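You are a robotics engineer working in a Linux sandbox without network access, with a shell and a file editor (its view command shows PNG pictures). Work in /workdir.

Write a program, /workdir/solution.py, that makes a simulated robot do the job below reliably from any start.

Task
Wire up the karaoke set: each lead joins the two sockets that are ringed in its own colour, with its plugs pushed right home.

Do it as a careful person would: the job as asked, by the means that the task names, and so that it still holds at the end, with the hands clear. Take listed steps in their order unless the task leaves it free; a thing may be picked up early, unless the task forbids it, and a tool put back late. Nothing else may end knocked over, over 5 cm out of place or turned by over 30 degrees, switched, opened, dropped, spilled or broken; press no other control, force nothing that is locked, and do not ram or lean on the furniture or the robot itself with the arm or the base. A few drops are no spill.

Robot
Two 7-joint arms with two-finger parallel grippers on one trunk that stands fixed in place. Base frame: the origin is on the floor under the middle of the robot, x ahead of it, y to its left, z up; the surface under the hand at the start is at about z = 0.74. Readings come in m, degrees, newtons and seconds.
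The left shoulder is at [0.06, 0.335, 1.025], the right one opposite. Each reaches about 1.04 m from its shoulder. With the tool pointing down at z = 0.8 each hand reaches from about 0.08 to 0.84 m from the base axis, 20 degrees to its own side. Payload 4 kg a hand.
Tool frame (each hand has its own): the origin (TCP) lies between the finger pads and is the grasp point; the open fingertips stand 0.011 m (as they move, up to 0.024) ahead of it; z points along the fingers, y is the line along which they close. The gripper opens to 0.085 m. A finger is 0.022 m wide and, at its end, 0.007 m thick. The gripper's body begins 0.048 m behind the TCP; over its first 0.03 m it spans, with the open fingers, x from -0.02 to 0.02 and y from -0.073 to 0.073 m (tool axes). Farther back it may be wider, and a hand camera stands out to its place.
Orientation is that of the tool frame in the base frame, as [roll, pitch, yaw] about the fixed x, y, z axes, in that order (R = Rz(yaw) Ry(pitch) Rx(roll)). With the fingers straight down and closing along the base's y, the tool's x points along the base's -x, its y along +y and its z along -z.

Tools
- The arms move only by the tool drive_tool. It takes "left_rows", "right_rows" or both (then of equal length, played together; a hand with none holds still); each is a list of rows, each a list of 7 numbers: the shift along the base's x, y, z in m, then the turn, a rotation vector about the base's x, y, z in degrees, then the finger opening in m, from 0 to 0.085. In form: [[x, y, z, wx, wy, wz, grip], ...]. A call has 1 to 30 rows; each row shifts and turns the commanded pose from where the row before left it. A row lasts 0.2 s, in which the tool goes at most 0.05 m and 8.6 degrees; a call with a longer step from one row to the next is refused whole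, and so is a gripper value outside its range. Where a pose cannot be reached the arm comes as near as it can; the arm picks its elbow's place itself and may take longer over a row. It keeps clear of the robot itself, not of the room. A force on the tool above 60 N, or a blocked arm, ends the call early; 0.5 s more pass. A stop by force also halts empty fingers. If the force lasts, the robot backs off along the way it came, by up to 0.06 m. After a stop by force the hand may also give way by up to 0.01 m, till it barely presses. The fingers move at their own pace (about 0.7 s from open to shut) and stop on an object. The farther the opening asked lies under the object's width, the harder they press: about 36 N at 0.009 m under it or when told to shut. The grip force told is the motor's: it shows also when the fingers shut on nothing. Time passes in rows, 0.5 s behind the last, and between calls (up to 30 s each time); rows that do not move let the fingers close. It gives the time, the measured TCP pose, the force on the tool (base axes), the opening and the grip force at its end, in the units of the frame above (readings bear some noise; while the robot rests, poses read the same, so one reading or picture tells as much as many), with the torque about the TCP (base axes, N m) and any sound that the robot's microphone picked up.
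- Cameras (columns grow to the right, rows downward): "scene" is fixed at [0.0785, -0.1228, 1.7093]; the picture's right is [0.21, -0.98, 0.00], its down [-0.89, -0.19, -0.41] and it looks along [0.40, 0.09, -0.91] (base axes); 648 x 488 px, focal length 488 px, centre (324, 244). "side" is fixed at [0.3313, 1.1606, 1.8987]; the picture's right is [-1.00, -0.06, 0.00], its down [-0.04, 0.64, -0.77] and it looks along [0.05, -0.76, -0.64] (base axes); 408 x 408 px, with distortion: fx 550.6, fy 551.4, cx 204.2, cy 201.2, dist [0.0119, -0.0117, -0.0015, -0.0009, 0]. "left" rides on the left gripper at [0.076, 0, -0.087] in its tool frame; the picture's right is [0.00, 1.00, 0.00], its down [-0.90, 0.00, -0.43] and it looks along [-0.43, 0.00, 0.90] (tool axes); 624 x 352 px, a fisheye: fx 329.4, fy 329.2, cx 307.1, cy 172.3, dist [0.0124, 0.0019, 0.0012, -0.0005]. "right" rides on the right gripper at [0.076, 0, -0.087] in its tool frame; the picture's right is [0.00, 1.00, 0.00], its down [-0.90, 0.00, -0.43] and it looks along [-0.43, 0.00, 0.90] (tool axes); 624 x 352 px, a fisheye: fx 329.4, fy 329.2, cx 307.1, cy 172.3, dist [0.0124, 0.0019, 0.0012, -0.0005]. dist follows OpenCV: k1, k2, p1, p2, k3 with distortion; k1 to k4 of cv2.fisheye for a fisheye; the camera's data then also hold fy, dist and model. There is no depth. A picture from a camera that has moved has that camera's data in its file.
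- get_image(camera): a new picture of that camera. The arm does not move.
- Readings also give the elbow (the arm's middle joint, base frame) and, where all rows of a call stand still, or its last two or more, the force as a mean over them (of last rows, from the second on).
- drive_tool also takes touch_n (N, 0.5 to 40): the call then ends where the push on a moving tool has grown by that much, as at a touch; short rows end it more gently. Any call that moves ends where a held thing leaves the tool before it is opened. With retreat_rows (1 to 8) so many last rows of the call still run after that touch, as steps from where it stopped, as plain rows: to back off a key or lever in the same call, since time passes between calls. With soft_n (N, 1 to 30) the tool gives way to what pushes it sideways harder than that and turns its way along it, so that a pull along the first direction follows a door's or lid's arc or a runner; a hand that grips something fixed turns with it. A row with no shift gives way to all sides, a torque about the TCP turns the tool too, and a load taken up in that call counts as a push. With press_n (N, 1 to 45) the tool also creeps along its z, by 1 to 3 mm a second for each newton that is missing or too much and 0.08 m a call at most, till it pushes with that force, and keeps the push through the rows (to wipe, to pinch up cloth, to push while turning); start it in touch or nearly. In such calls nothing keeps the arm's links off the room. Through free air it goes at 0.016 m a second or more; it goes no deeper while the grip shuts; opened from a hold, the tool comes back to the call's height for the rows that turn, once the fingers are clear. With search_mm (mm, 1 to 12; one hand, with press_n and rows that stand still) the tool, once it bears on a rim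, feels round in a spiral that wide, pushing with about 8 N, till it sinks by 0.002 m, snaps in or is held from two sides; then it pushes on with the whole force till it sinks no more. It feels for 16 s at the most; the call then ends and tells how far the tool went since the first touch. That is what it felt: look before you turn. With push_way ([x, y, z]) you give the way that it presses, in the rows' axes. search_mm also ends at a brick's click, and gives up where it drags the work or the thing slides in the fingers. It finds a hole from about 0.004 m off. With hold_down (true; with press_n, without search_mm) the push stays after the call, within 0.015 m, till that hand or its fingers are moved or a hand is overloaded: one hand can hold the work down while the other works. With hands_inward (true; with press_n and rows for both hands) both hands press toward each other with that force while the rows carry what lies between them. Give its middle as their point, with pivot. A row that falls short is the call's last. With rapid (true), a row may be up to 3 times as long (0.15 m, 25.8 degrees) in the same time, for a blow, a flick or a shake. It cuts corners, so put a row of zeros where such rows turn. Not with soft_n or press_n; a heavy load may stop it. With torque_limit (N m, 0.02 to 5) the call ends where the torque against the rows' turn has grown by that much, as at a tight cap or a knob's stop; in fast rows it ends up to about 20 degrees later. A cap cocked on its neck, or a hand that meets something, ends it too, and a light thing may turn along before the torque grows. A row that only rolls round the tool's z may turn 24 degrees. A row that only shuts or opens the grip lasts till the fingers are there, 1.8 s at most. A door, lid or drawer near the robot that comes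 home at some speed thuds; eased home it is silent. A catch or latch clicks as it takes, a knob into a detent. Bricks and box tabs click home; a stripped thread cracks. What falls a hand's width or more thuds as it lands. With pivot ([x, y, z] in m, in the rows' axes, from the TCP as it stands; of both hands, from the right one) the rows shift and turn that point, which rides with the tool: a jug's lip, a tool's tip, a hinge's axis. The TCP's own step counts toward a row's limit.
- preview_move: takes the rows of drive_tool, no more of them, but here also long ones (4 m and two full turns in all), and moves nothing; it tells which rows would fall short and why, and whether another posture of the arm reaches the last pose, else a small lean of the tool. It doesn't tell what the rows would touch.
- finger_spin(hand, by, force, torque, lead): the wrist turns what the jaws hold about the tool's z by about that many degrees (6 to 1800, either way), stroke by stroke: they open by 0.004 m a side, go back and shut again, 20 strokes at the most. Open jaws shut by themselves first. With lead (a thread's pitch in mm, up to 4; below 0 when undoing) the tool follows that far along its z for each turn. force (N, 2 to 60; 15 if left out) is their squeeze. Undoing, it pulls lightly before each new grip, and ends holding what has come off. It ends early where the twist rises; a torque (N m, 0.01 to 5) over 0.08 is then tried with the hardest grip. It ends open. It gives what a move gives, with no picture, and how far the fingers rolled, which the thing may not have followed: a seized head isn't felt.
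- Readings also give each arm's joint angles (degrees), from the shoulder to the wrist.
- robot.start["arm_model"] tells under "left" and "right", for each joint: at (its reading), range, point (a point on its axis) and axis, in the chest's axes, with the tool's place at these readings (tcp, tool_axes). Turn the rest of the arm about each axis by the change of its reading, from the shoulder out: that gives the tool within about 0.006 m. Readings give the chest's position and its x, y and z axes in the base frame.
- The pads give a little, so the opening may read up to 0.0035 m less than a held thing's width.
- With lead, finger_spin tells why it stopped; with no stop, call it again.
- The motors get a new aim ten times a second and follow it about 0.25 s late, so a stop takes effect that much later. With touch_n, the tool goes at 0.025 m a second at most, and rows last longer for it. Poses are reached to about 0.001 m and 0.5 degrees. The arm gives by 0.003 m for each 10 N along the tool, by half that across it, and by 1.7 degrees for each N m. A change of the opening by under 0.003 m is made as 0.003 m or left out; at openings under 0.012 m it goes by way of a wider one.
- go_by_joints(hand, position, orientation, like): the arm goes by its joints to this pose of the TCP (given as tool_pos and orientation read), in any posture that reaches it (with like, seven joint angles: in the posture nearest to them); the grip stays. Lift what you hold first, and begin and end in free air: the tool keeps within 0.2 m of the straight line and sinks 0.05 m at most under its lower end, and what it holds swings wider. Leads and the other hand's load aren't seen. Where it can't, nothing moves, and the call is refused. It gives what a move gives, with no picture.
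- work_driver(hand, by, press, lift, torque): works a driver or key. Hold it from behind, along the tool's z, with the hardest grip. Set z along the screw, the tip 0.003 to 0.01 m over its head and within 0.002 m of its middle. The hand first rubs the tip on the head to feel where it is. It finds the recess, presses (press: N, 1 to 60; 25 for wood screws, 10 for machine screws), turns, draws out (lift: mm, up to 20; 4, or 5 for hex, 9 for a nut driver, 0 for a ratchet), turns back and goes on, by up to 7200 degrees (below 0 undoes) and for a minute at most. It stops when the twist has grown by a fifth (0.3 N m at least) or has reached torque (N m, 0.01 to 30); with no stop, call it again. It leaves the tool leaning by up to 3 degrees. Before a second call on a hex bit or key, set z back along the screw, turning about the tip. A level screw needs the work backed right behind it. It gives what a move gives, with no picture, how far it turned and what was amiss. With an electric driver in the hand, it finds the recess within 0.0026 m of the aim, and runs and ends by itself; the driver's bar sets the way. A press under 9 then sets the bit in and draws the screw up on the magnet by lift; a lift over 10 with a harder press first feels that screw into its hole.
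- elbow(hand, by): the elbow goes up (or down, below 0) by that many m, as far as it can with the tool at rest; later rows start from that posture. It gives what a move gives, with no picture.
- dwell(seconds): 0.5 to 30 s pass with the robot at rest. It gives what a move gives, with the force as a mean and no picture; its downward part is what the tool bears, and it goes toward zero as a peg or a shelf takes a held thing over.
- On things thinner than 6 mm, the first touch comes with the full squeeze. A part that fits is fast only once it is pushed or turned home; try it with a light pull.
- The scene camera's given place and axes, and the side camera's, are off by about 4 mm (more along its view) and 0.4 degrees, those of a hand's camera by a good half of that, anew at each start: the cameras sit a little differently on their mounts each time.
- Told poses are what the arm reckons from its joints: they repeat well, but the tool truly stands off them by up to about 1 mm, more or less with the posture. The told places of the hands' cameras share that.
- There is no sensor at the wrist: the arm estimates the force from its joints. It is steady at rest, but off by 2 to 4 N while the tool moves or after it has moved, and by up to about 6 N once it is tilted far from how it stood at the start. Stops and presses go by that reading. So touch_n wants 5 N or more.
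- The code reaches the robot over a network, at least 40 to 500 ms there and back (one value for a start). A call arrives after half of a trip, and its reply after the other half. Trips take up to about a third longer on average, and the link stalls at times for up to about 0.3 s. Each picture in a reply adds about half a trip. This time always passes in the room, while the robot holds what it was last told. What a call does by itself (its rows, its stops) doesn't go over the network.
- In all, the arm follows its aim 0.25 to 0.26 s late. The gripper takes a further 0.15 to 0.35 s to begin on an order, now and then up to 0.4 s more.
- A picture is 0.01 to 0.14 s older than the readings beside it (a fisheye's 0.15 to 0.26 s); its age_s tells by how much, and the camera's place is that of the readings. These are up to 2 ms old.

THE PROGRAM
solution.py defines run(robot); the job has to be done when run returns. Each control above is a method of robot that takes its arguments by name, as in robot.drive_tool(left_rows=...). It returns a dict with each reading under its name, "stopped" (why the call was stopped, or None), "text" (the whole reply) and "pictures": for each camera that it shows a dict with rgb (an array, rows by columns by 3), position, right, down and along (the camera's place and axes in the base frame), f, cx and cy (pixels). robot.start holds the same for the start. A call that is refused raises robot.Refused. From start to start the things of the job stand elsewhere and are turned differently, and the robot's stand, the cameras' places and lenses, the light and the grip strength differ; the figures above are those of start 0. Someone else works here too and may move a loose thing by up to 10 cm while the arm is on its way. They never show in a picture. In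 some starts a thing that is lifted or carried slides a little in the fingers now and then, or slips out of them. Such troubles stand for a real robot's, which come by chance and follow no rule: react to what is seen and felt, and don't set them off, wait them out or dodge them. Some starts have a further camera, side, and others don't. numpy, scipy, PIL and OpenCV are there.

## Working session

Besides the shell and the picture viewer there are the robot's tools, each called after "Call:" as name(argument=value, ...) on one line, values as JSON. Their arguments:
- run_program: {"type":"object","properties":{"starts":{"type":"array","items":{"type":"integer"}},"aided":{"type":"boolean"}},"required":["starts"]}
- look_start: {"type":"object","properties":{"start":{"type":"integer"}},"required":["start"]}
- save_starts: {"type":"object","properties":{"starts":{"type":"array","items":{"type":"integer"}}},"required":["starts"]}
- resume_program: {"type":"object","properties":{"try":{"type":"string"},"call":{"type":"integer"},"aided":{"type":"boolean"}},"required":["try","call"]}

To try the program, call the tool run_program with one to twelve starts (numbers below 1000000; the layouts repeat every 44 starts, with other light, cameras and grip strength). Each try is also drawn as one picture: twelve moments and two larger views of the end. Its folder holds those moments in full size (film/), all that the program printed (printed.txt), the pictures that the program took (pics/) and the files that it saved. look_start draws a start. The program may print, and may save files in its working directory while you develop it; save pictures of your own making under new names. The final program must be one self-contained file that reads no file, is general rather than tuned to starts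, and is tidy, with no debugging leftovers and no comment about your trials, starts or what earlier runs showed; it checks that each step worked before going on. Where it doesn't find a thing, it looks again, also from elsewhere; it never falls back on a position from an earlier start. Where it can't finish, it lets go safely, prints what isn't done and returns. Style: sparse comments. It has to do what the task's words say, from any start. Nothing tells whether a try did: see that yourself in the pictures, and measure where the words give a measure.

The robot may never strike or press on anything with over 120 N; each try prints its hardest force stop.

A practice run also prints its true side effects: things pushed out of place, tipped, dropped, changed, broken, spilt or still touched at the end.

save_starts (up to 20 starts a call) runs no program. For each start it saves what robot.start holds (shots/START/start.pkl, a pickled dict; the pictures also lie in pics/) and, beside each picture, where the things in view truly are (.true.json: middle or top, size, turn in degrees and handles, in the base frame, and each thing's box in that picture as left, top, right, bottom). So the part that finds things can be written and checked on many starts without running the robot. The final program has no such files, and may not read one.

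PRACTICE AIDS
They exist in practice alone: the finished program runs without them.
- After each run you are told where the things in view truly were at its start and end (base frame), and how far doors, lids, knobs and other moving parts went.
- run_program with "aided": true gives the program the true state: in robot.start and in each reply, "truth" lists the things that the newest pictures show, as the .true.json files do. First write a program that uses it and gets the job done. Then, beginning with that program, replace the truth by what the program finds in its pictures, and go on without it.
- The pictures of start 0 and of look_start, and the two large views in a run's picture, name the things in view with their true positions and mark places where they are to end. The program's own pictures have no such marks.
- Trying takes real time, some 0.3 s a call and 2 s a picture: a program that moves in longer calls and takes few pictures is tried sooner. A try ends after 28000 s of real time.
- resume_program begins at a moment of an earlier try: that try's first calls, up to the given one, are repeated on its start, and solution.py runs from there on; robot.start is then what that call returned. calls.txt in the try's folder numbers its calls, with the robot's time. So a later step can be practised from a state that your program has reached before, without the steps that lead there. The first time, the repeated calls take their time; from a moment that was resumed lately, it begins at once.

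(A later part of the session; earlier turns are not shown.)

```bash
cd /workdir && cat mk.sh && wc -l src/*.py && cat src/a_geom.py src/b_arm.py
```

```text
#!/bin/bash
cd /workdir; cat src/[a-f]_*.py > core.py
if [ "$1" = final ]; then cp core.py solution.py; else cat core.py dbg.py $1 > solution.py; fi
python -c "import ast;ast.parse(open('solution.py').read())"; wc -l core.py
   89 src/a_geom.py
  194 src/b_arm.py
  271 src/c_see.py
  126 src/d_set.py
  130 src/e_bot.py
  553 src/f_job.py
 1363 total
"""Wires up the karaoke set: each lead is plugged into the two sockets of its colour."""
import re
from itertools import islice

import cv2
import numpy as np
from scipy import ndimage
from scipy.sparse.csgraph import dijkstra
from scipy.spatial.transform import Rotation

UP = np.array([0.0, 0.0, 1.0])
HANDS = ("left", "right")
TABLE = 0.74
SOCKET_Z = TABLE + 0.042
CABLES = TABLE + 0.04
COLOURS = ("yellow", "white", "red", "blue")
PIN = {"yellow": 0.010, "white": 0.010, "red": 0.010, "blue": 0.030}
RADIUS = {"yellow": 0.0065, "white": 0.0065, "red": 0.0065, "blue": 0.0075}
BODY = 0.028
DEPTH = 0.15
CABLE_RADIUS = 0.002
WIDE, AJAR, SHUT = 0.085, 0.03, 0.0
TILTS = (45, 35, 52, 25)
ROLLS = (0, -12, 12, -24, 24, -36, 36)
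CAMERA = np.array([0.076, 0.0, -0.087])


# ---------------------------------------------------------------- geometry

def unit(v):
    v = np.asarray(v, float)
    return v / np.linalg.norm(v, axis=-1, keepdims=True)


def wrap(degrees):
    return (degrees + 180.0) % 360.0 - 180.0


def ahead(heading):
    return np.array([np.cos(np.radians(heading)), np.sin(np.radians(heading)), 0.0])


def beside(heading):
    return ahead(heading + 90.0)


def heading_of(v):
    return float(np.degrees(np.arctan2(v[1], v[0])))


def turn(axis, degrees):
    return Rotation.from_rotvec(np.asarray(axis) * np.radians(degrees)).as_matrix()


def turn_between(a, b):
    return Rotation.from_matrix(b @ np.swapaxes(a, -1, -2)).as_rotvec(degrees=True)


def hand_axes(heading, tilt, roll=0.0):
    """Fingers tilted from straight down toward the heading, the camera on that side."""
    a, t = ahead(heading), np.radians(tilt)
    z, x = a * np.sin(t) - UP * np.cos(t), a * np.cos(t) + UP * np.sin(t)
    return turn(a, roll) @ np.column_stack([x, np.cross(z, x), z])


def between(a, b, step=0.04, degrees=12.0):
    """Poses (place, axes, opening) from after a up to b."""
    w = turn_between(a[1], b[1])
    n = int(max(1, np.ceil(np.linalg.norm(b[0] - a[0]) / step), np.ceil(np.linalg.norm(w) / degrees)))
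    return [(a[0] + (b[0] - a[0]) * k / n, turn(w, k / n) @ a[1], b[2]) for k in range(1, n + 1)]


def shifted(pose, by, opening=None):
    return pose[0] + by, pose[1], pose[2] if opening is None else opening


def spread(poses, points):
    """The x and y of points given in the frame of each pose (x, y, heading)."""
    poses = np.atleast_2d(poses)
    c, s = np.cos(np.radians(poses[:, 2:])), np.sin(np.radians(poses[:, 2:]))
    return poses[:, :1] + c * points[:, 0] - s * points[:, 1], poses[:, 1:2] + s * points[:, 0] + c * points[:, 1]


def grid(*axes):
    return np.stack(np.meshgrid(*axes, indexing="ij"), -1).reshape(-1, len(axes))


def span(half, step):
    return np.arange(-round(half / step), round(half / step) + 1) * step

# ---------------------------------------------------------------- arms

# Balls that cover the shut hand, in the tool frame: x, y, z, radius; and their shift as it opens.
HAND_BALLS = np.array([
    [0, 0.004, 0.012, 0.013], [0, -0.004, 0.012, 0.013],
    [0, 0.030, -0.030, 0.022], [0, -0.030, -0.030, 0.022],
    [0, 0.040, -0.060, 0.022], [0, -0.040, -0.060, 0.022],
    [0, 0, -0.090, 0.042], [0, 0, -0.130, 0.046],
    [0.082, 0, -0.098, 0.024], [-0.045, 0, -0.110, 0.028],
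    [0.062, 0.028, -0.155, 0.022], [0.062, -0.028, -0.155, 0.022]])
SPREAD = np.r_[[[0, side * y, z] for y, z in ((0.5, -0.12), (0.28, -0.08), (0.12, 0)) for side in (1, -1)], np.zeros((6, 3))]
# Balls along the links: first joint, second joint, share of the way, radius.
LINK_BALLS = [(1, 3, 0.25, 0.06), (1, 3, 0.5, 0.055), (1, 3, 0.75, 0.06), (1, 3, 1.0, 0.068),
              (3, 5, 0.3, 0.055), (3, 5, 0.65, 0.05), (3, 5, 1.0, 0.06),
              (5, 6, 0.4, 0.048), (5, 6, 0.8, 0.048)]
RADII = np.r_[[b[3] for b in LINK_BALLS], HAND_BALLS[:, 3]]
SWIVELS = np.radians(np.arange(-90, 91, 6.0))


def about(axis, angles):
    k = np.array([[0, -axis[2], axis[1]], [axis[2], 0, -axis[0]], [-axis[1], axis[0], 0]])
    return np.eye(3) + np.sin(angles)[:, None, None] * k + (1 - np.cos(angles))[:, None, None] * (k @ k)


class Arm:
    """Kinematics of one arm; joint angles come in rows, in degrees."""

    def __init__(self, model, origin, axes):
        self.limits = np.array(model["range"], float)
        self.points = np.array(model["point"]) @ axes + origin
        self.axes = unit(np.array(model["axis"]) @ axes)
        self.tcp = np.array(model["tcp"]) @ axes + origin
        self.tool = Rotation.from_matrix((np.array(model["tool_axes"]) @ axes).T).as_matrix()
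        self.tcp, self.tool, self.points, self.axes = (v[0] for v in self.fk(-np.array(model["at"])))
        self.signs = np.sign(self.axes[:, 1] + self.axes[:, 2])

    def fk(self, q):
        q = np.radians(np.atleast_2d(q))
        r, t = np.tile(np.eye(3), (len(q), 1, 1)), np.zeros((len(q), 3))
        points, axes = [], []
        for i in range(7):
            points.append(r @ self.points[i] + t)
            axes.append(r @ self.axes[i])
            r = r @ about(self.axes[i], q[:, i])
            t = points[-1] - r @ self.points[i]
        return r @ self.tcp + t, r @ self.tool, np.stack(points, 1), np.stack(axes, 1)

    def track(self, q, pose, rounds=3):
        """The least joint motion to the pose, as the controller makes it, and what is left over."""
        for k in range(rounds + 1):
            p, r, points, axes = self.fk(q)
            e = np.c_[pose[0] - p, 0.3 * np.radians(turn_between(r, pose[1]))]
            if k == rounds:
                return q, np.linalg.norm(e, axis=1)
            jt = np.concatenate([np.cross(axes, p[:, None] - points), 0.3 * axes], 2)
            dq = jt @ np.linalg.solve(np.swapaxes(jt, 1, 2) @ jt + 2e-5 * np.eye(6), e[..., None])
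            q = q + np.clip(np.degrees(dq[..., 0]), -15, 15)

    def postures(self, pose):
        """Joint angles for the pose, for every place of the elbow and both ways of the wrist."""
        shoulder = self.points[1]
        upper, fore, hand = self.points[3, 2] - shoulder[2], self.points[5, 2] - self.points[3, 2], self.tcp[2] - self.points[5, 2]
        reach = pose[0] - hand * pose[1][:, 2] - shoulder
        d = np.linalg.norm(reach)
        if not upper - fore + 0.05 < d < upper + fore - 0.005:
            return np.zeros((0, 7))
        u = reach / d
        v = unit(UP - u[2] * u)
        c = (upper ** 2 + d ** 2 - fore ** 2) / (2 * upper * d)
        e1 = u * c + np.sqrt(1 - c * c) * (np.outer(np.cos(SWIVELS), v) + np.outer(np.sin(SWIVELS), np.cross(u, v)))
        r, angles = np.tile(np.eye(3), (len(e1), 1, 1)), []
        for link in (e1, (reach - upper * e1) / fore, np.tile(pose[1][:, 2], (len(e1), 1))):
            f = np.einsum("nji,nj->ni", r, link)
            angles += [np.arctan2(f[:, 1], f[:, 0]), np.arccos(np.clip(f[:, 2], -1, 1))]
            r = r @ about(UP, angles[-2]) @ about((0, 1, 0), angles[-1])
        m = np.swapaxes(r, 1, 2) @ pose[1] @ self.tool.T
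        q = np.degrees(np.column_stack(angles + [np.arctan2(m[:, 1, 0], m[:, 0, 0])])) * self.signs
        q = np.r_[q, q * [1, 1, 1, 1, 1, -1, 1] + [0, 0, 0, 0, 180, 0, 180]]
        q, miss = self.track(wrap(q), pose, 2)
        return q[(miss < 0.002) & (self.slack(q) > 1.0)]

    def slack(self, q):
        q = np.atleast_2d(q)
        room = np.minimum(q - self.limits[:, 0], self.limits[:, 1] - q)
        return (room * [1, 1, 1, 2.5, 1, 1, 1]).min(1)

    def swing(self, a, b):
        """How far the tool strays from the straight line as the joints go from a to b; sinking counts five times."""
        p = self.fk(np.linspace(a, b, 15))[0]
        return max(np.linalg.norm(p - np.linspace(p[0], p[-1], 15), axis=1).max(), 5 * (min(p[0, 2], p[-1, 2]) - p[:, 2].min()))

    def balls(self, q, opening):
        p, r, points, _ = self.fk(q)
        links = np.stack([points[:, a] * (1 - s) + points[:, b] * s for a, b, s, _ in LINK_BALLS], 1)
        return np.concatenate([links, p[:, None] + (HAND_BALLS[:, :3] + opening * SPREAD) @ np.swapaxes(r, 1, 2)], 1)


class Room:
    """What an arm has to keep clear of: boxes, the table, the wall on the right, the robot itself."""

    def __init__(self, arm, boxes, wall, other):
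        self.arm, self.wall, self.other = arm, wall, other
        self.boxes = [(centre, turn(UP, heading), half) for centre, heading, half in boxes]

    def gaps(self, q, opening, floor=TABLE):
        """The least gaps of the links, of the hand and of the fingertips."""
        c = self.arm.balls(q, opening)
        d = np.minimum(c[..., 1] - self.wall, c[..., 2] - floor)
        d = np.minimum(d, np.hypot(c[..., 0], c[..., 1]) - 0.08)
        for centre, axes, half in self.boxes:
            local = np.abs((c - centre) @ axes) - half
            d = np.minimum(d, np.linalg.norm(np.maximum(local, 0), axis=-1) + np.minimum(local.max(-1), 0))
        apart = np.linalg.norm(c[:, :, None] - self.other, axis=-1) - RADII - 0.02
        d = np.minimum(d, apart.min(-1))
        own = np.linalg.norm(c[:, 6:, None] - (self.arm.points[1] - np.outer([0, 0.1, 0.2], UP)), axis=-1) - 0.065
        d[:, 6:] = np.minimum(d[:, 6:], own.min(-1))
        d = d - RADII
        n = len(LINK_BALLS)
        return d[:, :n].min(1), d[:, n + 2:].min(1), d[:, n:n + 2].min(1)

    def cost(self, q, opening):
        links, hand, tips = self.gaps(q, opening)
        slack = self.arm.slack(q)
        cost = (np.maximum(0.06 - links, 0) / 0.02) ** 2 + (np.maximum(0.015 - hand, 0) / 0.008) ** 2
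        cost += (np.maximum(20 - slack, 0) / 8) ** 2 + (q[:, 2] / 70) ** 2
        cost += 3 * np.exp(-(q[:, 5] / 15) ** 2) * np.sin(np.radians(q[:, 4])) ** 2
        return np.where((links < 0.015) | (hand < 0.002) | (tips < -0.001) | (slack < 4), np.inf, cost)

    def follow(self, q, poses):
        """For each posture at the first pose, the worst cost on straight moves through the others."""
        q, worst = q.copy(), np.zeros(len(q))
        for pose in (p for a, b in zip(poses, poses[1:]) for p in between(a, b)):
            live = np.isfinite(worst)
            if not live.any():
                break
            q[live], miss = self.arm.track(q[live], pose)
            worst[live] = np.where(miss < 0.002, np.maximum(worst[live], self.cost(q[live], pose[2])), np.inf)
        return worst

    def starts(self, poses, onward=None):
        """Postures at the first pose from which straight moves reach the others, and what each costs."""
        q = self.arm.postures(poses[0])
        cost = self.cost(q, poses[0][2]) if len(q) else np.zeros(0)
        live = np.isfinite(cost)
        cost[live] = np.maximum(cost[live], (onward or self).follow(q[live], poses))
        return q[np.isfinite(cost)], cost[np.isfinite(cost)]

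    def effort(self, poses):
        return self.starts(poses)[1].min(initial=np.inf)

    def passable(self, a, b, opening, margins, leash):
        """Whether the joints can go straight from a to b; near the ends as close as the ends are."""
        s = np.linspace(0, 1, int(np.abs(b - a).max() / 3) + 3)
        q = a + s[:, None] * (b - a)
        p = self.arm.fk(q)[0]
        if (p < (0.17, -0.6, TABLE)).any() or (p > (0.8, 0.4, 1.4)).any() or self.arm.swing(a, b) > 0.25:
            return False
        if leash is not None:
            reach = np.linalg.norm(p - leash, axis=1)
            if reach.max() > max(0.36, reach[0] + 0.01, reach[-1] + 0.01):
                return False
        return all((gap >= np.minimum(margin, np.minimum(gap[0] + 0.08 * s, gap[-1] + 0.08 * (1 - s)) - 0.003)).all()
                   for gap, margin in zip(self.gaps(q, opening, CABLES), margins))

    def route(self, start, goals, costs, known, opening, margins, leash, random):
        """Postures that lead from the start to one of the goals, and which goal that is; known postures may help."""
        for count in (0, 60, 150, 300, 300):
            share = random.beta(0.6, 0.6, (8 * count + 1, 1))
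            via = start + share * (goals[random.integers(len(goals), size=len(share))] - start)
            via += random.normal(size=via.shape) * random.uniform(4, 15 + count / 10, share.shape)
            roomy = np.all([gap > margin + 0.01 for gap, margin in zip(self.gaps(via, opening, CABLES), margins)], 0)
            via = via[roomy & (self.arm.slack(via) > 6) & (np.abs(via[:, 5]) > 8)][:count]
            nodes = np.r_[[start], goals, via, np.reshape(known[-12:] if count else [], (-1, 7))]
            p = self.arm.fk(nodes)[0]
            weights = 1 + np.linalg.norm(nodes[:, None] - nodes, axis=-1) / 100 + np.linalg.norm(p[:, None] - p, axis=-1) / 0.15
            weights[1:len(goals) + 1] = 0
            good = set()
            for _ in range(40 + 3 * count):
                far, back = dijkstra(weights, indices=0, return_predecessors=True)
                totals = far[1:len(goals) + 1] + costs
                if not totals.min() < (np.inf if count else costs.min() + 9):
                    break
                path = [int(totals.argmin()) + 1]
                while path[0]:
                    path.insert(0, int(back[path[0]]))
                for i, j in zip(path, path[1:]):
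                    if (i, j) not in good and not self.passable(nodes[i], nodes[j], opening, margins, leash):
                        weights[i, j] = 0
                        break
                    good.add((i, j))
                else:
                    return nodes[path[1:]], path[-1] - 1
        return None, None
```

```bash
cd /workdir && cat src/c_see.py src/d_set.py
```

```text
# ---------------------------------------------------------------- seeing

# Red and blue against green, in log colours, for each of COLOURS.
RING_TINTS = np.array([[0.08, -0.9], [-0.06, -0.02], [0.8, -0.14], [-0.47, 0.5]])


def lookup(image, columns, rows, outside):
    shape = columns.shape
    pad = -columns.size % 1024
    u, v = (np.pad(c.ravel(), (0, pad)).reshape(-1, 1024).astype(np.float32) for c in (columns, rows))
    out = cv2.remap(image, u, v, cv2.INTER_LINEAR, borderValue=(outside,) * 4)
    return out.reshape((-1,) + image.shape[2:])[:columns.size].reshape(shape + image.shape[2:])


def peaks(score, size, least, most):
    spots = np.argwhere((score == ndimage.maximum_filter(score, size)) & (score > least))
    return sorted(map(tuple, spots), key=lambda s: -score[s])[:most]


class View:
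    """A picture of a hand's fisheye camera, in log colours."""

    def __init__(self, picture, open_hand=True):
        self.eye = np.array(picture["position"], float)
        self.axes = np.array([picture[k] for k in ("right", "down", "along")], float)
        self.lens = picture
        self.image = np.log(cv2.GaussianBlur(picture["rgb"].astype(np.float32), (0, 0), 0.6) + 8)
        if open_hand:
            rows, columns = np.indices(self.image.shape[:2])
            u, v = np.abs(columns - picture["cx"]) / picture["f"], (rows - picture["cy"]) / picture["f"]
            self.image[(u > 0.28) & (v > np.clip(u - 0.335, 0.115, 0.3))] = 0.0

    def at(self, points):
        """The colour at each point; very dark where the picture does not show it."""
        x, y, z = np.moveaxis(((points - self.eye) @ self.axes.T).astype(np.float32), -1, 0)
        r = np.hypot(x, y) + 1e-9
        angle = np.arctan2(r, z)
        scale = angle * np.polyval(np.r_[self.lens["dist"][::-1], 1.0], angle ** 2) / r
        return lookup(self.image, self.lens["cx"] + self.lens["f"] * scale * x,
                      self.lens["cy"] + self.lens["fy"] * scale * y, 0.0)

    def finger_offset(self):
        """How far the camera sits to the right of the plane midway between the nearly shut fingers."""
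        edges = np.abs(cv2.Sobel(self.image.mean(-1), cv2.CV_32F, 1, 0))
        middles = self.lens["cx"] + span(18, 0.25)
        c, v, u = np.meshgrid(middles, self.lens["cy"] + np.arange(15, 90), np.arange(5, 45), indexing="ij")
        left, right = (np.sqrt(lookup(edges, c + side * u, v, 0.0)) for side in (-1, 1))
        score = (left * right).sum((1, 2)) / np.sqrt((left ** 2).sum((1, 2)) * (right ** 2).sum((1, 2)))
        return float(self.lens["cx"] - middles[score.argmax()]) * 0.118 / self.lens["f"]

    def onto(self, point, z):
        """Where the point seems to lie on the level z."""
        return self.eye + (point - self.eye) * (z - self.eye[2]) / (point[2] - self.eye[2])

    def ring_fit(self, places, heading, n, sheen):
        """How much like a socket's ring each place is, and the ring's colour; the panel may be tinted by sheen."""
        angles = (np.arange(n) + 0.5) * 2 * np.pi / n
        circle = np.outer(np.cos(angles), beside(heading)) + np.outer(np.sin(angles), UP)
        seen = self.at(places[:, None] + np.r_[0.0075 * circle, 0.0145 * circle, np.zeros((1, 3))])
        panel = np.median(seen[:, n:2 * n], 1)
        tint = seen[:, :n].mean(1) - panel
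        level = np.einsum("nkc,nc->nk", seen - panel[:, None], unit(tint + 1e-6))
        ring, rim = level[:, :n], level[:, n:2 * n]
        score = ring.mean(1) - ring.std(1) - rim.mean(1) - 0.5 * rim.std(1) + 0.5 * (ring.mean(1) - level[:, -1])
        likely = (np.abs(panel[:, 0] - panel[:, 2]) < sheen) & (seen.min((1, 2)) > 1.5) & (tint.max(1) > 0.3)
        return np.where(likely, score / (np.linalg.norm(tint, axis=1) + 0.4), 0.0), panel + tint

    def rings(self, low, high, sheen=0.5):
        """Rings at socket height between two corners: (score, colour, place), best first."""
        xs, ys = np.arange(low[0], high[0], 0.0015), np.arange(low[1], high[1], 0.003)
        places = grid(xs, ys, [SOCKET_Z])
        inside = (self.at(places)[:, 0] > 1.5) & (places[:, 0] > self.eye[0] + 0.01)
        score = np.zeros(len(places))
        if inside.any():
            score[inside] = np.max([self.ring_fit(places[inside], h, 8, sheen)[0] for h in (-25, 0, 25)], 0)
        found = []
        for i, j in peaks(score.reshape(len(xs), len(ys)), (15, 9), 0.3, 24):
            near = np.array([xs[i], ys[j], SOCKET_Z]) + grid(span(0.004, 0.0004), span(0.004, 0.0004), [0])
            fit, tints = max((self.ring_fit(near, h, 16, sheen) for h in (-25, 0, 25)), key=lambda f: f[0].max())
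            weight = np.maximum(fit - 0.8 * fit.max(), 0)
            r, g, b = tints[fit.argmax()]
            off = np.linalg.norm(RING_TINTS - [r - g, max(b - g, -1.0)], axis=1)
            if fit.max() > 0.45 and off.min() < 0.5 and max(r, g, b) > 4.2:
                found.append((float(fit.max()), COLOURS[off.argmin()], weight @ near / weight.sum()))
        return sorted(found, key=lambda f: -f[0])

    def panel_heading(self, socket, left, right):
        """The heading at which the top edge and the lettering of a low panel come out level."""
        points = grid(np.linspace(right + 0.005, left - 0.005, 48), np.arange(0.011, 0.046, 0.0007))
        best = 0.0
        for half, step in ((45.0, 1.0), (1.6, 0.2)):
            tries = best + span(half, step)
            seen = self.at(np.array([socket + points @ [beside(h), UP] for h in tries]))
            rise = np.diff(seen.mean(-1).reshape(len(tries), 48, -1), axis=2)
            score = (np.clip(rise, -0.15, 0.15).mean(1) ** 2).sum(1)
            best = tries[score.argmax()]
        weight = np.maximum(score - 0.95 * score.max(), 0)
        return float(weight @ tries / weight.sum())


def strip(back, front, near, far, step=0.0015):
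    """Points to the left of a plug's axis, measured from the middle of its body."""
    return grid(np.linspace(back, front, int((front - back) / step) + 2), np.linspace(near, far, int((far - near) / step) + 2))


def both(points):
    return np.r_[points, points * [1, -1]]


class Plug:
    """A plug seen from above: the middle of its body and the way its pin points."""

    def __init__(self, colour, middle, heading, score):
        self.colour, self.middle, self.heading, self.score = colour, middle, wrap(heading), score
        self.front = middle + BODY / 2 * ahead(heading)
        self.pose = np.r_[middle[:2], self.heading]
        self.plan, self.failures = None, 0

    def covers(self, point):
        along, across = (point - self.middle) @ ahead(self.heading), (point - self.middle) @ beside(self.heading)
        return -0.03 < along < BODY / 2 + PIN[self.colour] and abs(across) < 0.008


class Plan:
    """One level of a view, seen from above: how strongly each lead's colour stands out from the table."""

    def __init__(self, view, low, high, z, step=0.001):
        self.view, self.low, self.z, self.step = view, np.array(low[:2]), z, step
        xs, ys = np.arange(low[0], high[0], step), np.arange(low[1], high[1], step)
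        seen = view.at(grid(xs, ys, [z])).reshape(len(xs), len(ys), 3)
        shown = cv2.erode((seen[..., 0] > 2.0).astype(np.float32), np.ones((3, 3)))
        warmth, green = (seen[..., 0] + seen[..., 1]) / 2 - seen[..., 2], seen[..., 1] - seen[..., 0]
        wood = (warmth > 0.15) & (np.abs(green) < 0.3) & (seen[..., 1] > 3.5)
        table = np.median(seen[wood], 0) if wood.any() else np.full(3, 4.4)
        for blur, slack in ((0.03, 1.8), (0.015, 1.2)):
            d = seen - table
            wood = ((np.abs(d[..., 1] + 0.1 * slack) < 0.35 * slack) & (np.abs(d[..., 0] - d[..., 1]) < 0.15 * slack)
                    & (np.abs(d[..., 2] - d[..., 1]) < 0.15 * slack)).astype(np.float32)
            size = (int(blur / step) * 2 + 1,) * 2
            share, total = (cv2.blur(cv2.blur(m, size), size) for m in (wood, d * wood[..., None]))
            table = table + total / (share[..., None] + 0.02)
        r, g, b = np.moveaxis(np.exp(seen - table).astype(np.float32), -1, 0)
        warm = (r + g) / 2
        maps = (np.minimum(np.minimum(r, g) - b, 1.5 * r - 0.6) / 0.75, np.minimum(b - warm + 0.4 * np.maximum(g - 1.1, 0), 2 * r - 1.2),
                (r - g) / 0.7, (b - 2 * r) / 2.0)
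        self.maps = {colour: np.clip(m, 0, 1.5) * shown for colour, m in zip(COLOURS, maps)}
        halo = cv2.dilate(self.maps["blue"], np.ones((int(0.006 / step) | 1,) * 2))
        self.maps.update(wood=wood, shown=shown, white=np.maximum(self.maps["white"] - 2 * np.maximum(halo - 0.05, 0), 0))

    def read(self, name, poses, points):
        """The map at the points of each pose (x, y, heading)."""
        x, y = spread(poses, points)
        return lookup(self.maps[name], (y - self.low[1]) / self.step, (x - self.low[0]) / self.step, 0.0)

    def plug_fit(self, colour, poses, level):
        def mean(points):
            return np.clip(self.read(colour, poses, points) / level * 1.6 - 0.2, 0, 1).mean(1)

        r, end, pin = RADIUS[colour], BODY / 2, PIN[colour]
        side, flank = strip(-end + 0.001, end - 0.001, 0.003, r - 0.001), strip(-end, end, r + 0.0015, r + 0.004)
        left, right = mean(side), mean(side * [1, -1])
        body = 0.35 * np.minimum(left, right) + 0.2 * (left + right) + 0.25 * mean(both(strip(-end, end, 0.0005, 0.002)))
        around = 0.7 * mean(both(flank)) + 0.25 * mean(both(strip(end + 0.001, end + 0.005, 0.0035, r)))
        around += 0.15 * mean(both(strip(-end - 0.01, -end - 0.002, 0.005, r + 0.001)))
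        cable = mean(both(strip(-end - 0.02, -end - 0.002, 0.0005, 0.0012)))
        beyond = mean(both(strip(end + (pin + 0.002 if colour == "white" else 0.003), end + 0.022, 0.0005, 0.0015)))
        return body * (0.7 + 0.3 * cable) - around - 0.25 * beyond

    def refine(self, colour, pose, level):
        for steps in (grid(span(0.005, 0.001), span(0.002, 0.001), span(10, 2.5)),
                      grid(span(0.0016, 0.0004), span(0.0009, 0.0003), span(4, 1.0))):
            poses = pose + np.c_[steps[:, :2] @ [ahead(pose[2])[:2], beside(pose[2])[:2]], steps[:, 2]]
            fit = self.plug_fit(colour, poses, level)
            weight = np.maximum(fit - fit.max() + 0.02, 0)
            pose = weight @ poses / weight.sum()
        body, behind, beyond = (self.read(colour, pose, both(strip(back, front, 0.0005, 0.007))).mean() + 1e-6
                                for back, front in ((-0.012, 0.012), (-0.04, -0.028), (0.026, 0.036)))
        cable_like = 0.7 * np.clip(behind / body - 0.5, 0, 0.7) + 0.2 * min(beyond / body, 1) + 0.3 * max(0.6 - body, 0)
        return Plug(colour, np.r_[pose[:2], self.z], pose[2], float(fit.max() - cable_like))

    def clutter(self, colour, pose, radius):
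        """How much of other cables lies on a piece of a lead or where the fingers come down beside it."""
        zone = both(strip(-0.014, 0.012, 0.0, radius + 0.012))
        own = self.read(colour, pose, zone)[0]
        other = np.max([self.read(c, pose, zone)[0] for c in COLOURS if c != colour], 0)
        return float(np.where(np.abs(zone[:, 1]) > radius + 0.004, np.maximum(own, other) > 0.4, other > 0.4 + 2 * own).mean())

    def share(self, colours, pose, zone):
        return sum(float((self.read(colour, pose, zone) > 0.4).mean()) for colour in colours)

    def shoulder(self, colour, place, heading):
        """How far a plug that sticks in the socket at the place stands out from home; None if none shows."""
        steps = grid(np.arange(-0.012, PIN[colour] + 0.004, 0.0005), span(0.004, 0.0005))
        poses = np.c_[(place - np.outer(BODY + steps[:, 0], ahead(heading)) + np.outer(steps[:, 1], beside(heading)))[:, :2], 0 * steps[:, 0] + heading]
        r = RADIUS[colour]
        level = max(0.45, float(np.percentile(self.read(colour, poses, strip(0.006, 0.012, 0, 0)), 80)))
        body, behind, flank = (np.clip(self.read(colour, poses, both(points)) / level, 0, 1).mean(1) for points in (
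            strip(0.0005, 0.01, 0.003, r - 0.0005), strip(-0.008, -0.0005, 0.005, r), strip(0.0005, 0.01, r + 0.001, r + 0.003)))
        fit = body - 0.7 * behind - 0.5 * flank
        weight = np.maximum(fit - fit.max() + 0.03, 0)
        return float(weight @ steps[:, 0] / weight.sum()) if fit.max() > 0.3 else None

    def cable_fit(self, colour, poses):
        """How much like a cable that runs back from each pose the map is."""
        on, off = (np.minimum(self.read(colour, poses, points), 0.7).mean(1)
                   for points in (both(strip(-0.015, -0.001, 0.0003, 0.001)), both(strip(-0.015, -0.001, 0.005, 0.006))))
        return on - 0.5 * off

    def on_cable(self, colour, pose, doubt):
        """The piece of cable nearest to the pose, and how clear it is."""
        steps = grid(span(doubt, 0.0005), span(24, 3))
        poses = pose + np.c_[np.outer(steps[:, 0], beside(pose[2])[:2]), steps[:, 1]]
        fit = (self.cable_fit(colour, poses) + self.cable_fit(colour, poses + [0, 0, 180])) / 2
        k = (fit - 0.05 * np.abs(steps[:, 0]) / doubt).argmax()
        return poses[k], fit[k]

    def trace(self, colour, pose, length):
        """Poses about every 5 mm along the cable that runs back from the pose, hopping over other cables."""
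        poses, bends = [self.on_cable(colour, pose, 0.005)[0]], span(36, 3)
        hops = grid(np.arange(0.006, 0.036, 0.002), span(42, 6), span(20, 10))
        while len(poses) * 0.005 < length:
            tries = poses[-1] + np.outer(bends, [0, 0, 1])
            fit = self.cable_fit(colour, tries) - 0.002 * np.abs(bends)
            if fit.max() < 0.08 and self.share(set(COLOURS) - {colour}, poses[-1], both(strip(-0.02, 0, 0, 0.005))) > 0.05:
                tries = np.array([poses[-1] - far * ahead(poses[-1][2] + aside) + [0, 0, aside + bend] for far, aside, bend in hops])
                fit = self.cable_fit(colour, tries) - 6 * hops[:, 0]
            if fit.max() < 0.08:
                break
            poses.append(tries[fit.argmax()] - 0.005 * ahead(tries[fit.argmax(), 2]))
        return np.array(poses)

    def covered(self, plug):
        """Whether a cable runs over the plug's pin."""
        zones = [both(strip(BODY / 2 - 0.001, BODY / 2 + PIN[plug.colour], *band)) for band in ((0.0, 0.001), (0.006, 0.011))]
        return any(all(self.share([colour], plug.pose, zone) > 0.04 for zone in zones) for colour in COLOURS)

    def patches(self, colour):
        """Where the colour is strongest."""
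        return [self.low + self.step * np.array(spot) for spot in peaks(self.maps[colour], int(0.05 / self.step), 0.4, 20)]

    def edge(self, axis, share):
        """Where the wood begins along x or y, if the view shows that."""
        shown, wood = self.maps["shown"].sum(1 - axis), (self.maps["wood"] * self.maps["shown"]).sum(1 - axis)
        k = int(np.cumsum(wood - share * shown).argmin())
        return self.low[axis] + k * self.step if shown[:k].sum() * self.step ** 2 > 0.001 else None

    def plugs(self):
        """The plugs that show in full, best first."""
        found = sorted((p for colour in COLOURS for p in self.candidates(colour)), key=lambda p: -p.score)
        return [p for k, p in enumerate(found) if not any(q.covers(p.middle) for q in found[:k])]

    def candidates(self, colour):
        blob = cv2.morphologyEx(cv2.GaussianBlur(self.maps[colour], (0, 0), 0.001 / self.step), cv2.MORPH_OPEN,
                                cv2.getStructuringElement(cv2.MORPH_ELLIPSE, (int(0.007 / self.step) | 1,) * 2))
        blob = cv2.GaussianBlur(blob, (0, 0), 0.005 / self.step)
        found = []
        for spot in peaks(blob, int(0.02 / self.step), 0.12, 16):
            pose = np.r_[self.low + self.step * np.array(spot), 0.0]
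            level = max(0.45, float(np.percentile(self.read(colour, pose, both(strip(-0.005, 0.005, 0, 0.005))), 65)))
            steps = grid(span(0.008, 0.004), span(175, 7))
            poses = pose + np.c_[steps[:, :1] * np.c_[np.cos(np.radians(steps[:, 1])), np.sin(np.radians(steps[:, 1]))], steps[:, 1]]
            fit = self.plug_fit(colour, poses, level)
            if fit.max() > 0.25:
                pose = poses[fit.argmax()]
                plug = max((self.refine(colour, pose + [0, 0, flip], level) for flip in (0, 180)), key=lambda p: p.score)
                shown = self.read("shown", plug.pose, both(strip(-0.024, 0.018, 0, 0.008, 0.003))).min()
                if plug.score > 0.4 and shown > 0.5:
                    found.append(plug)
        return found


# ---------------------------------------------------------------- the set

class Setback(Exception):
    """A step did not work; the job goes on from a fresh look."""


class Socket:
    def __init__(self, device, colour, offset):
        self.device, self.colour, self.offset = device, colour, offset
        self.filled = self.home = self.missed = False

    @property
    def place(self):
        return self.device.place + self.offset * beside(self.device.heading)

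    def __str__(self):
        return f"the {self.colour} socket of the {self.device.name}"


class Device:
    """A unit of the row. Its place is the middle of its panel, at socket height."""

    def __init__(self, name, half_width, offsets, blocks, push_tilts, push_opening):
        self.name, self.half_width, self.offsets, self.blocks = name, half_width, offsets, blocks
        self.push_tilts, self.push_opening = push_tilts, push_opening
        self.place, self.heading, self.sockets = None, 0.0, []
        self.backed, self.tries = False, 0

    def boxes(self):
        foot, a = np.r_[self.place[:2], TABLE], ahead(self.heading)
        boxes = [(foot + a * (near + far) / 2 + UP * (low + high) / 2, self.heading, np.array([(far - near) / 2, half, (high - low) / 2]))
                 for near, far, half, low, high in self.blocks]
        return boxes + [(s.place - 0.022 * a, self.heading, np.array([0.022, 0.007, 0.007])) for s in self.sockets if s.filled]

    def hides(self, point):
        return (point - self.place) @ ahead(self.heading) > 0 and abs((point - self.place) @ beside(self.heading)) < self.half_width + 0.03

    def locate(self, view, rings):
        """Takes its pose from rings (socket, place) that the view shows."""
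        socket, place = rings[0]
        if len(rings) > 1:
            way = (rings[-1][1] - place) / (rings[-1][0].offset - socket.offset)
            self.heading = heading_of(way) - 90.0
        elif len(self.sockets) == 1:
            self.heading = view.panel_heading(place, self.half_width - socket.offset, -self.half_width - socket.offset)
        self.place = np.mean([place - socket.offset * beside(self.heading) for socket, place in rings], 0)

    def push_path(self, rail, wall, tilt, roll):
        """Hand poses that turn it square with one fingertip, following its panel, and slide it to the rail."""
        side = 1.0 if self.heading > 0 else -1.0
        lever, gyration = self.push_opening / 2 + 0.004, (DEPTH ** 2 + 4 * self.half_width ** 2) / 13.5

        def pose(centre, h, press):
            middle = centre - (DEPTH / 2 - press) * ahead(h) + side * lever * (beside(h) - beside(h / 2))
            axes = hand_axes(h / 2, tilt, np.interp(middle[1] - wall, (0.045, 0.1), (-36, roll)))
            middle[2] = TABLE + 0.018 + 0.022 * axes[2, 0] + lever * abs(axes[2, 1])
            return middle - axes @ [0.011, 0, tip_reach(self.push_opening)], axes, self.push_opening

        def corner(h):
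            return DEPTH / 2 * ahead(h) - side * self.half_width * beside(h)

        centre = self.place + DEPTH / 2 * ahead(self.heading)
        poses = [shifted(pose(centre, self.heading, -0.04), 0.04 * UP), pose(centre, self.heading, -0.015), pose(centre, self.heading, 0.003)]
        headings = np.linspace(self.heading, 0, int(abs(self.heading) / 3) + 2)
        for before, h in zip(headings, headings[1:]):
            free = centre + ahead(h) * gyration / lever * np.radians(abs(before - h))
            centre = free if (free + corner(h))[0] < rail else centre + corner(before) - corner(h)
            poses.append(pose(centre, h, 0.005))
        return poses + [shifted(poses[-1], ahead(0) * (rail - DEPTH / 2 - centre[0]))]


def karaoke_set():
    """The units from left to right. Blocks: from and to what depth, half width, from and to what height."""
    return [Device("screen", 0.075, [-0.03], [(0, DEPTH, 0.075, 0, 0.074), (0.07, 0.13, 0.0925, 0.08, 0.225)], (40, 35, 45, 28), WIDE),
            Device("player", 0.095, [0.055, 0.0, -0.055], [(0, DEPTH, 0.095, 0, 0.074)], (40, 35, 45, 28), 0.045),
            Device("speaker", 0.0825, [0.054, 0.0, -0.054], [(0, DEPTH, 0.0825, 0, 0.25), (-0.006, 0, 0.065, 0.08, 0.23)], (55, 50, 45), 0.045),
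            Device("microphone", 0.04, [0.0], [(0, DEPTH, 0.04, 0, 0.074), (0.07, 0.13, 0.012, 0.07, 0.2),
                                               (0.02, 0.1, 0.03, 0.18, 0.275)], (35, 30, 40, 25), 0.042)]


def tip_reach(opening):
    """How far the fingertips stand ahead of the TCP."""
    return 0.024 - 0.013 * (opening / WIDE) ** 2.5


def pinch_pose(piece, radius, tilt, skew=0.0):
    """The open hand astride a piece of a lead (x, y, heading), its fingers' lowest corners all but on the table."""
    t, across, heading = np.radians(tilt), np.radians(wrap(2 * skew) / 2), piece[2] + skew
    opening = max(0.02, 2 * radius / np.cos(across) + 0.018 * abs(np.tan(across)) + 0.011)
    place = piece[:2] - ahead(heading)[:2] * 0.024 * np.sin(t)
    return np.r_[place, TABLE + 0.0007 + 0.024 * np.cos(t) + 0.011 * np.sin(t)], hand_axes(heading, tilt), opening


def grasp_pose(plug, tilt):
    """The fingers on the plug's body, their front corners just behind its front."""
    middle = plug.front - ahead(plug.heading) * (0.003 + 0.011 * np.cos(np.radians(tilt)))
    return pinch_pose(np.r_[middle[:2], plug.heading], RADIUS[plug.colour], tilt)


def view_pose(target, heading, elevation, distance):
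    axes = hand_axes(heading, 115.5 - elevation)
    return target - axes @ (distance * unit([-0.43, 0, 0.9]) + CAMERA), axes, WIDE


class Hold:
    """How a plug lies to the hand that took it, or its cable, at the pose."""

    def __init__(self, plug, pose, reach=0.0):
        self.plug, self.grasp, self.reach, self.colour = plug, pose, reach, plug.colour
        self.offset = (plug.front - pose[0]) @ pose[1] * [1, 0, 1]
        self.tilt = float(np.degrees(np.arctan2(pose[1][2, 0], -pose[1][2, 2])))

    def laid(self, spot):
        """The hand's pose with the plug laid at the spot (x, y, heading)."""
        spin = turn(UP, spot[2] - self.plug.heading)
        return np.r_[spot[:2], self.plug.middle[2]] + spin @ (self.grasp[0] - self.plug.middle), spin @ self.grasp[1], SHUT

    def way_in(self, socket, roll):
        """Arrival, the pin before the socket with the ring in view, and home."""
        axes = hand_axes(socket.device.heading, self.tilt, roll)
        home = socket.place - axes @ self.offset, axes, SHUT
        way = ahead(socket.device.heading)
        before = shifted(home, -way * max(PIN[self.colour] + 0.02, 0.045 + axes @ (CAMERA - self.offset) @ way))
        return [shifted(before, 0.035 * UP), before, home]
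```

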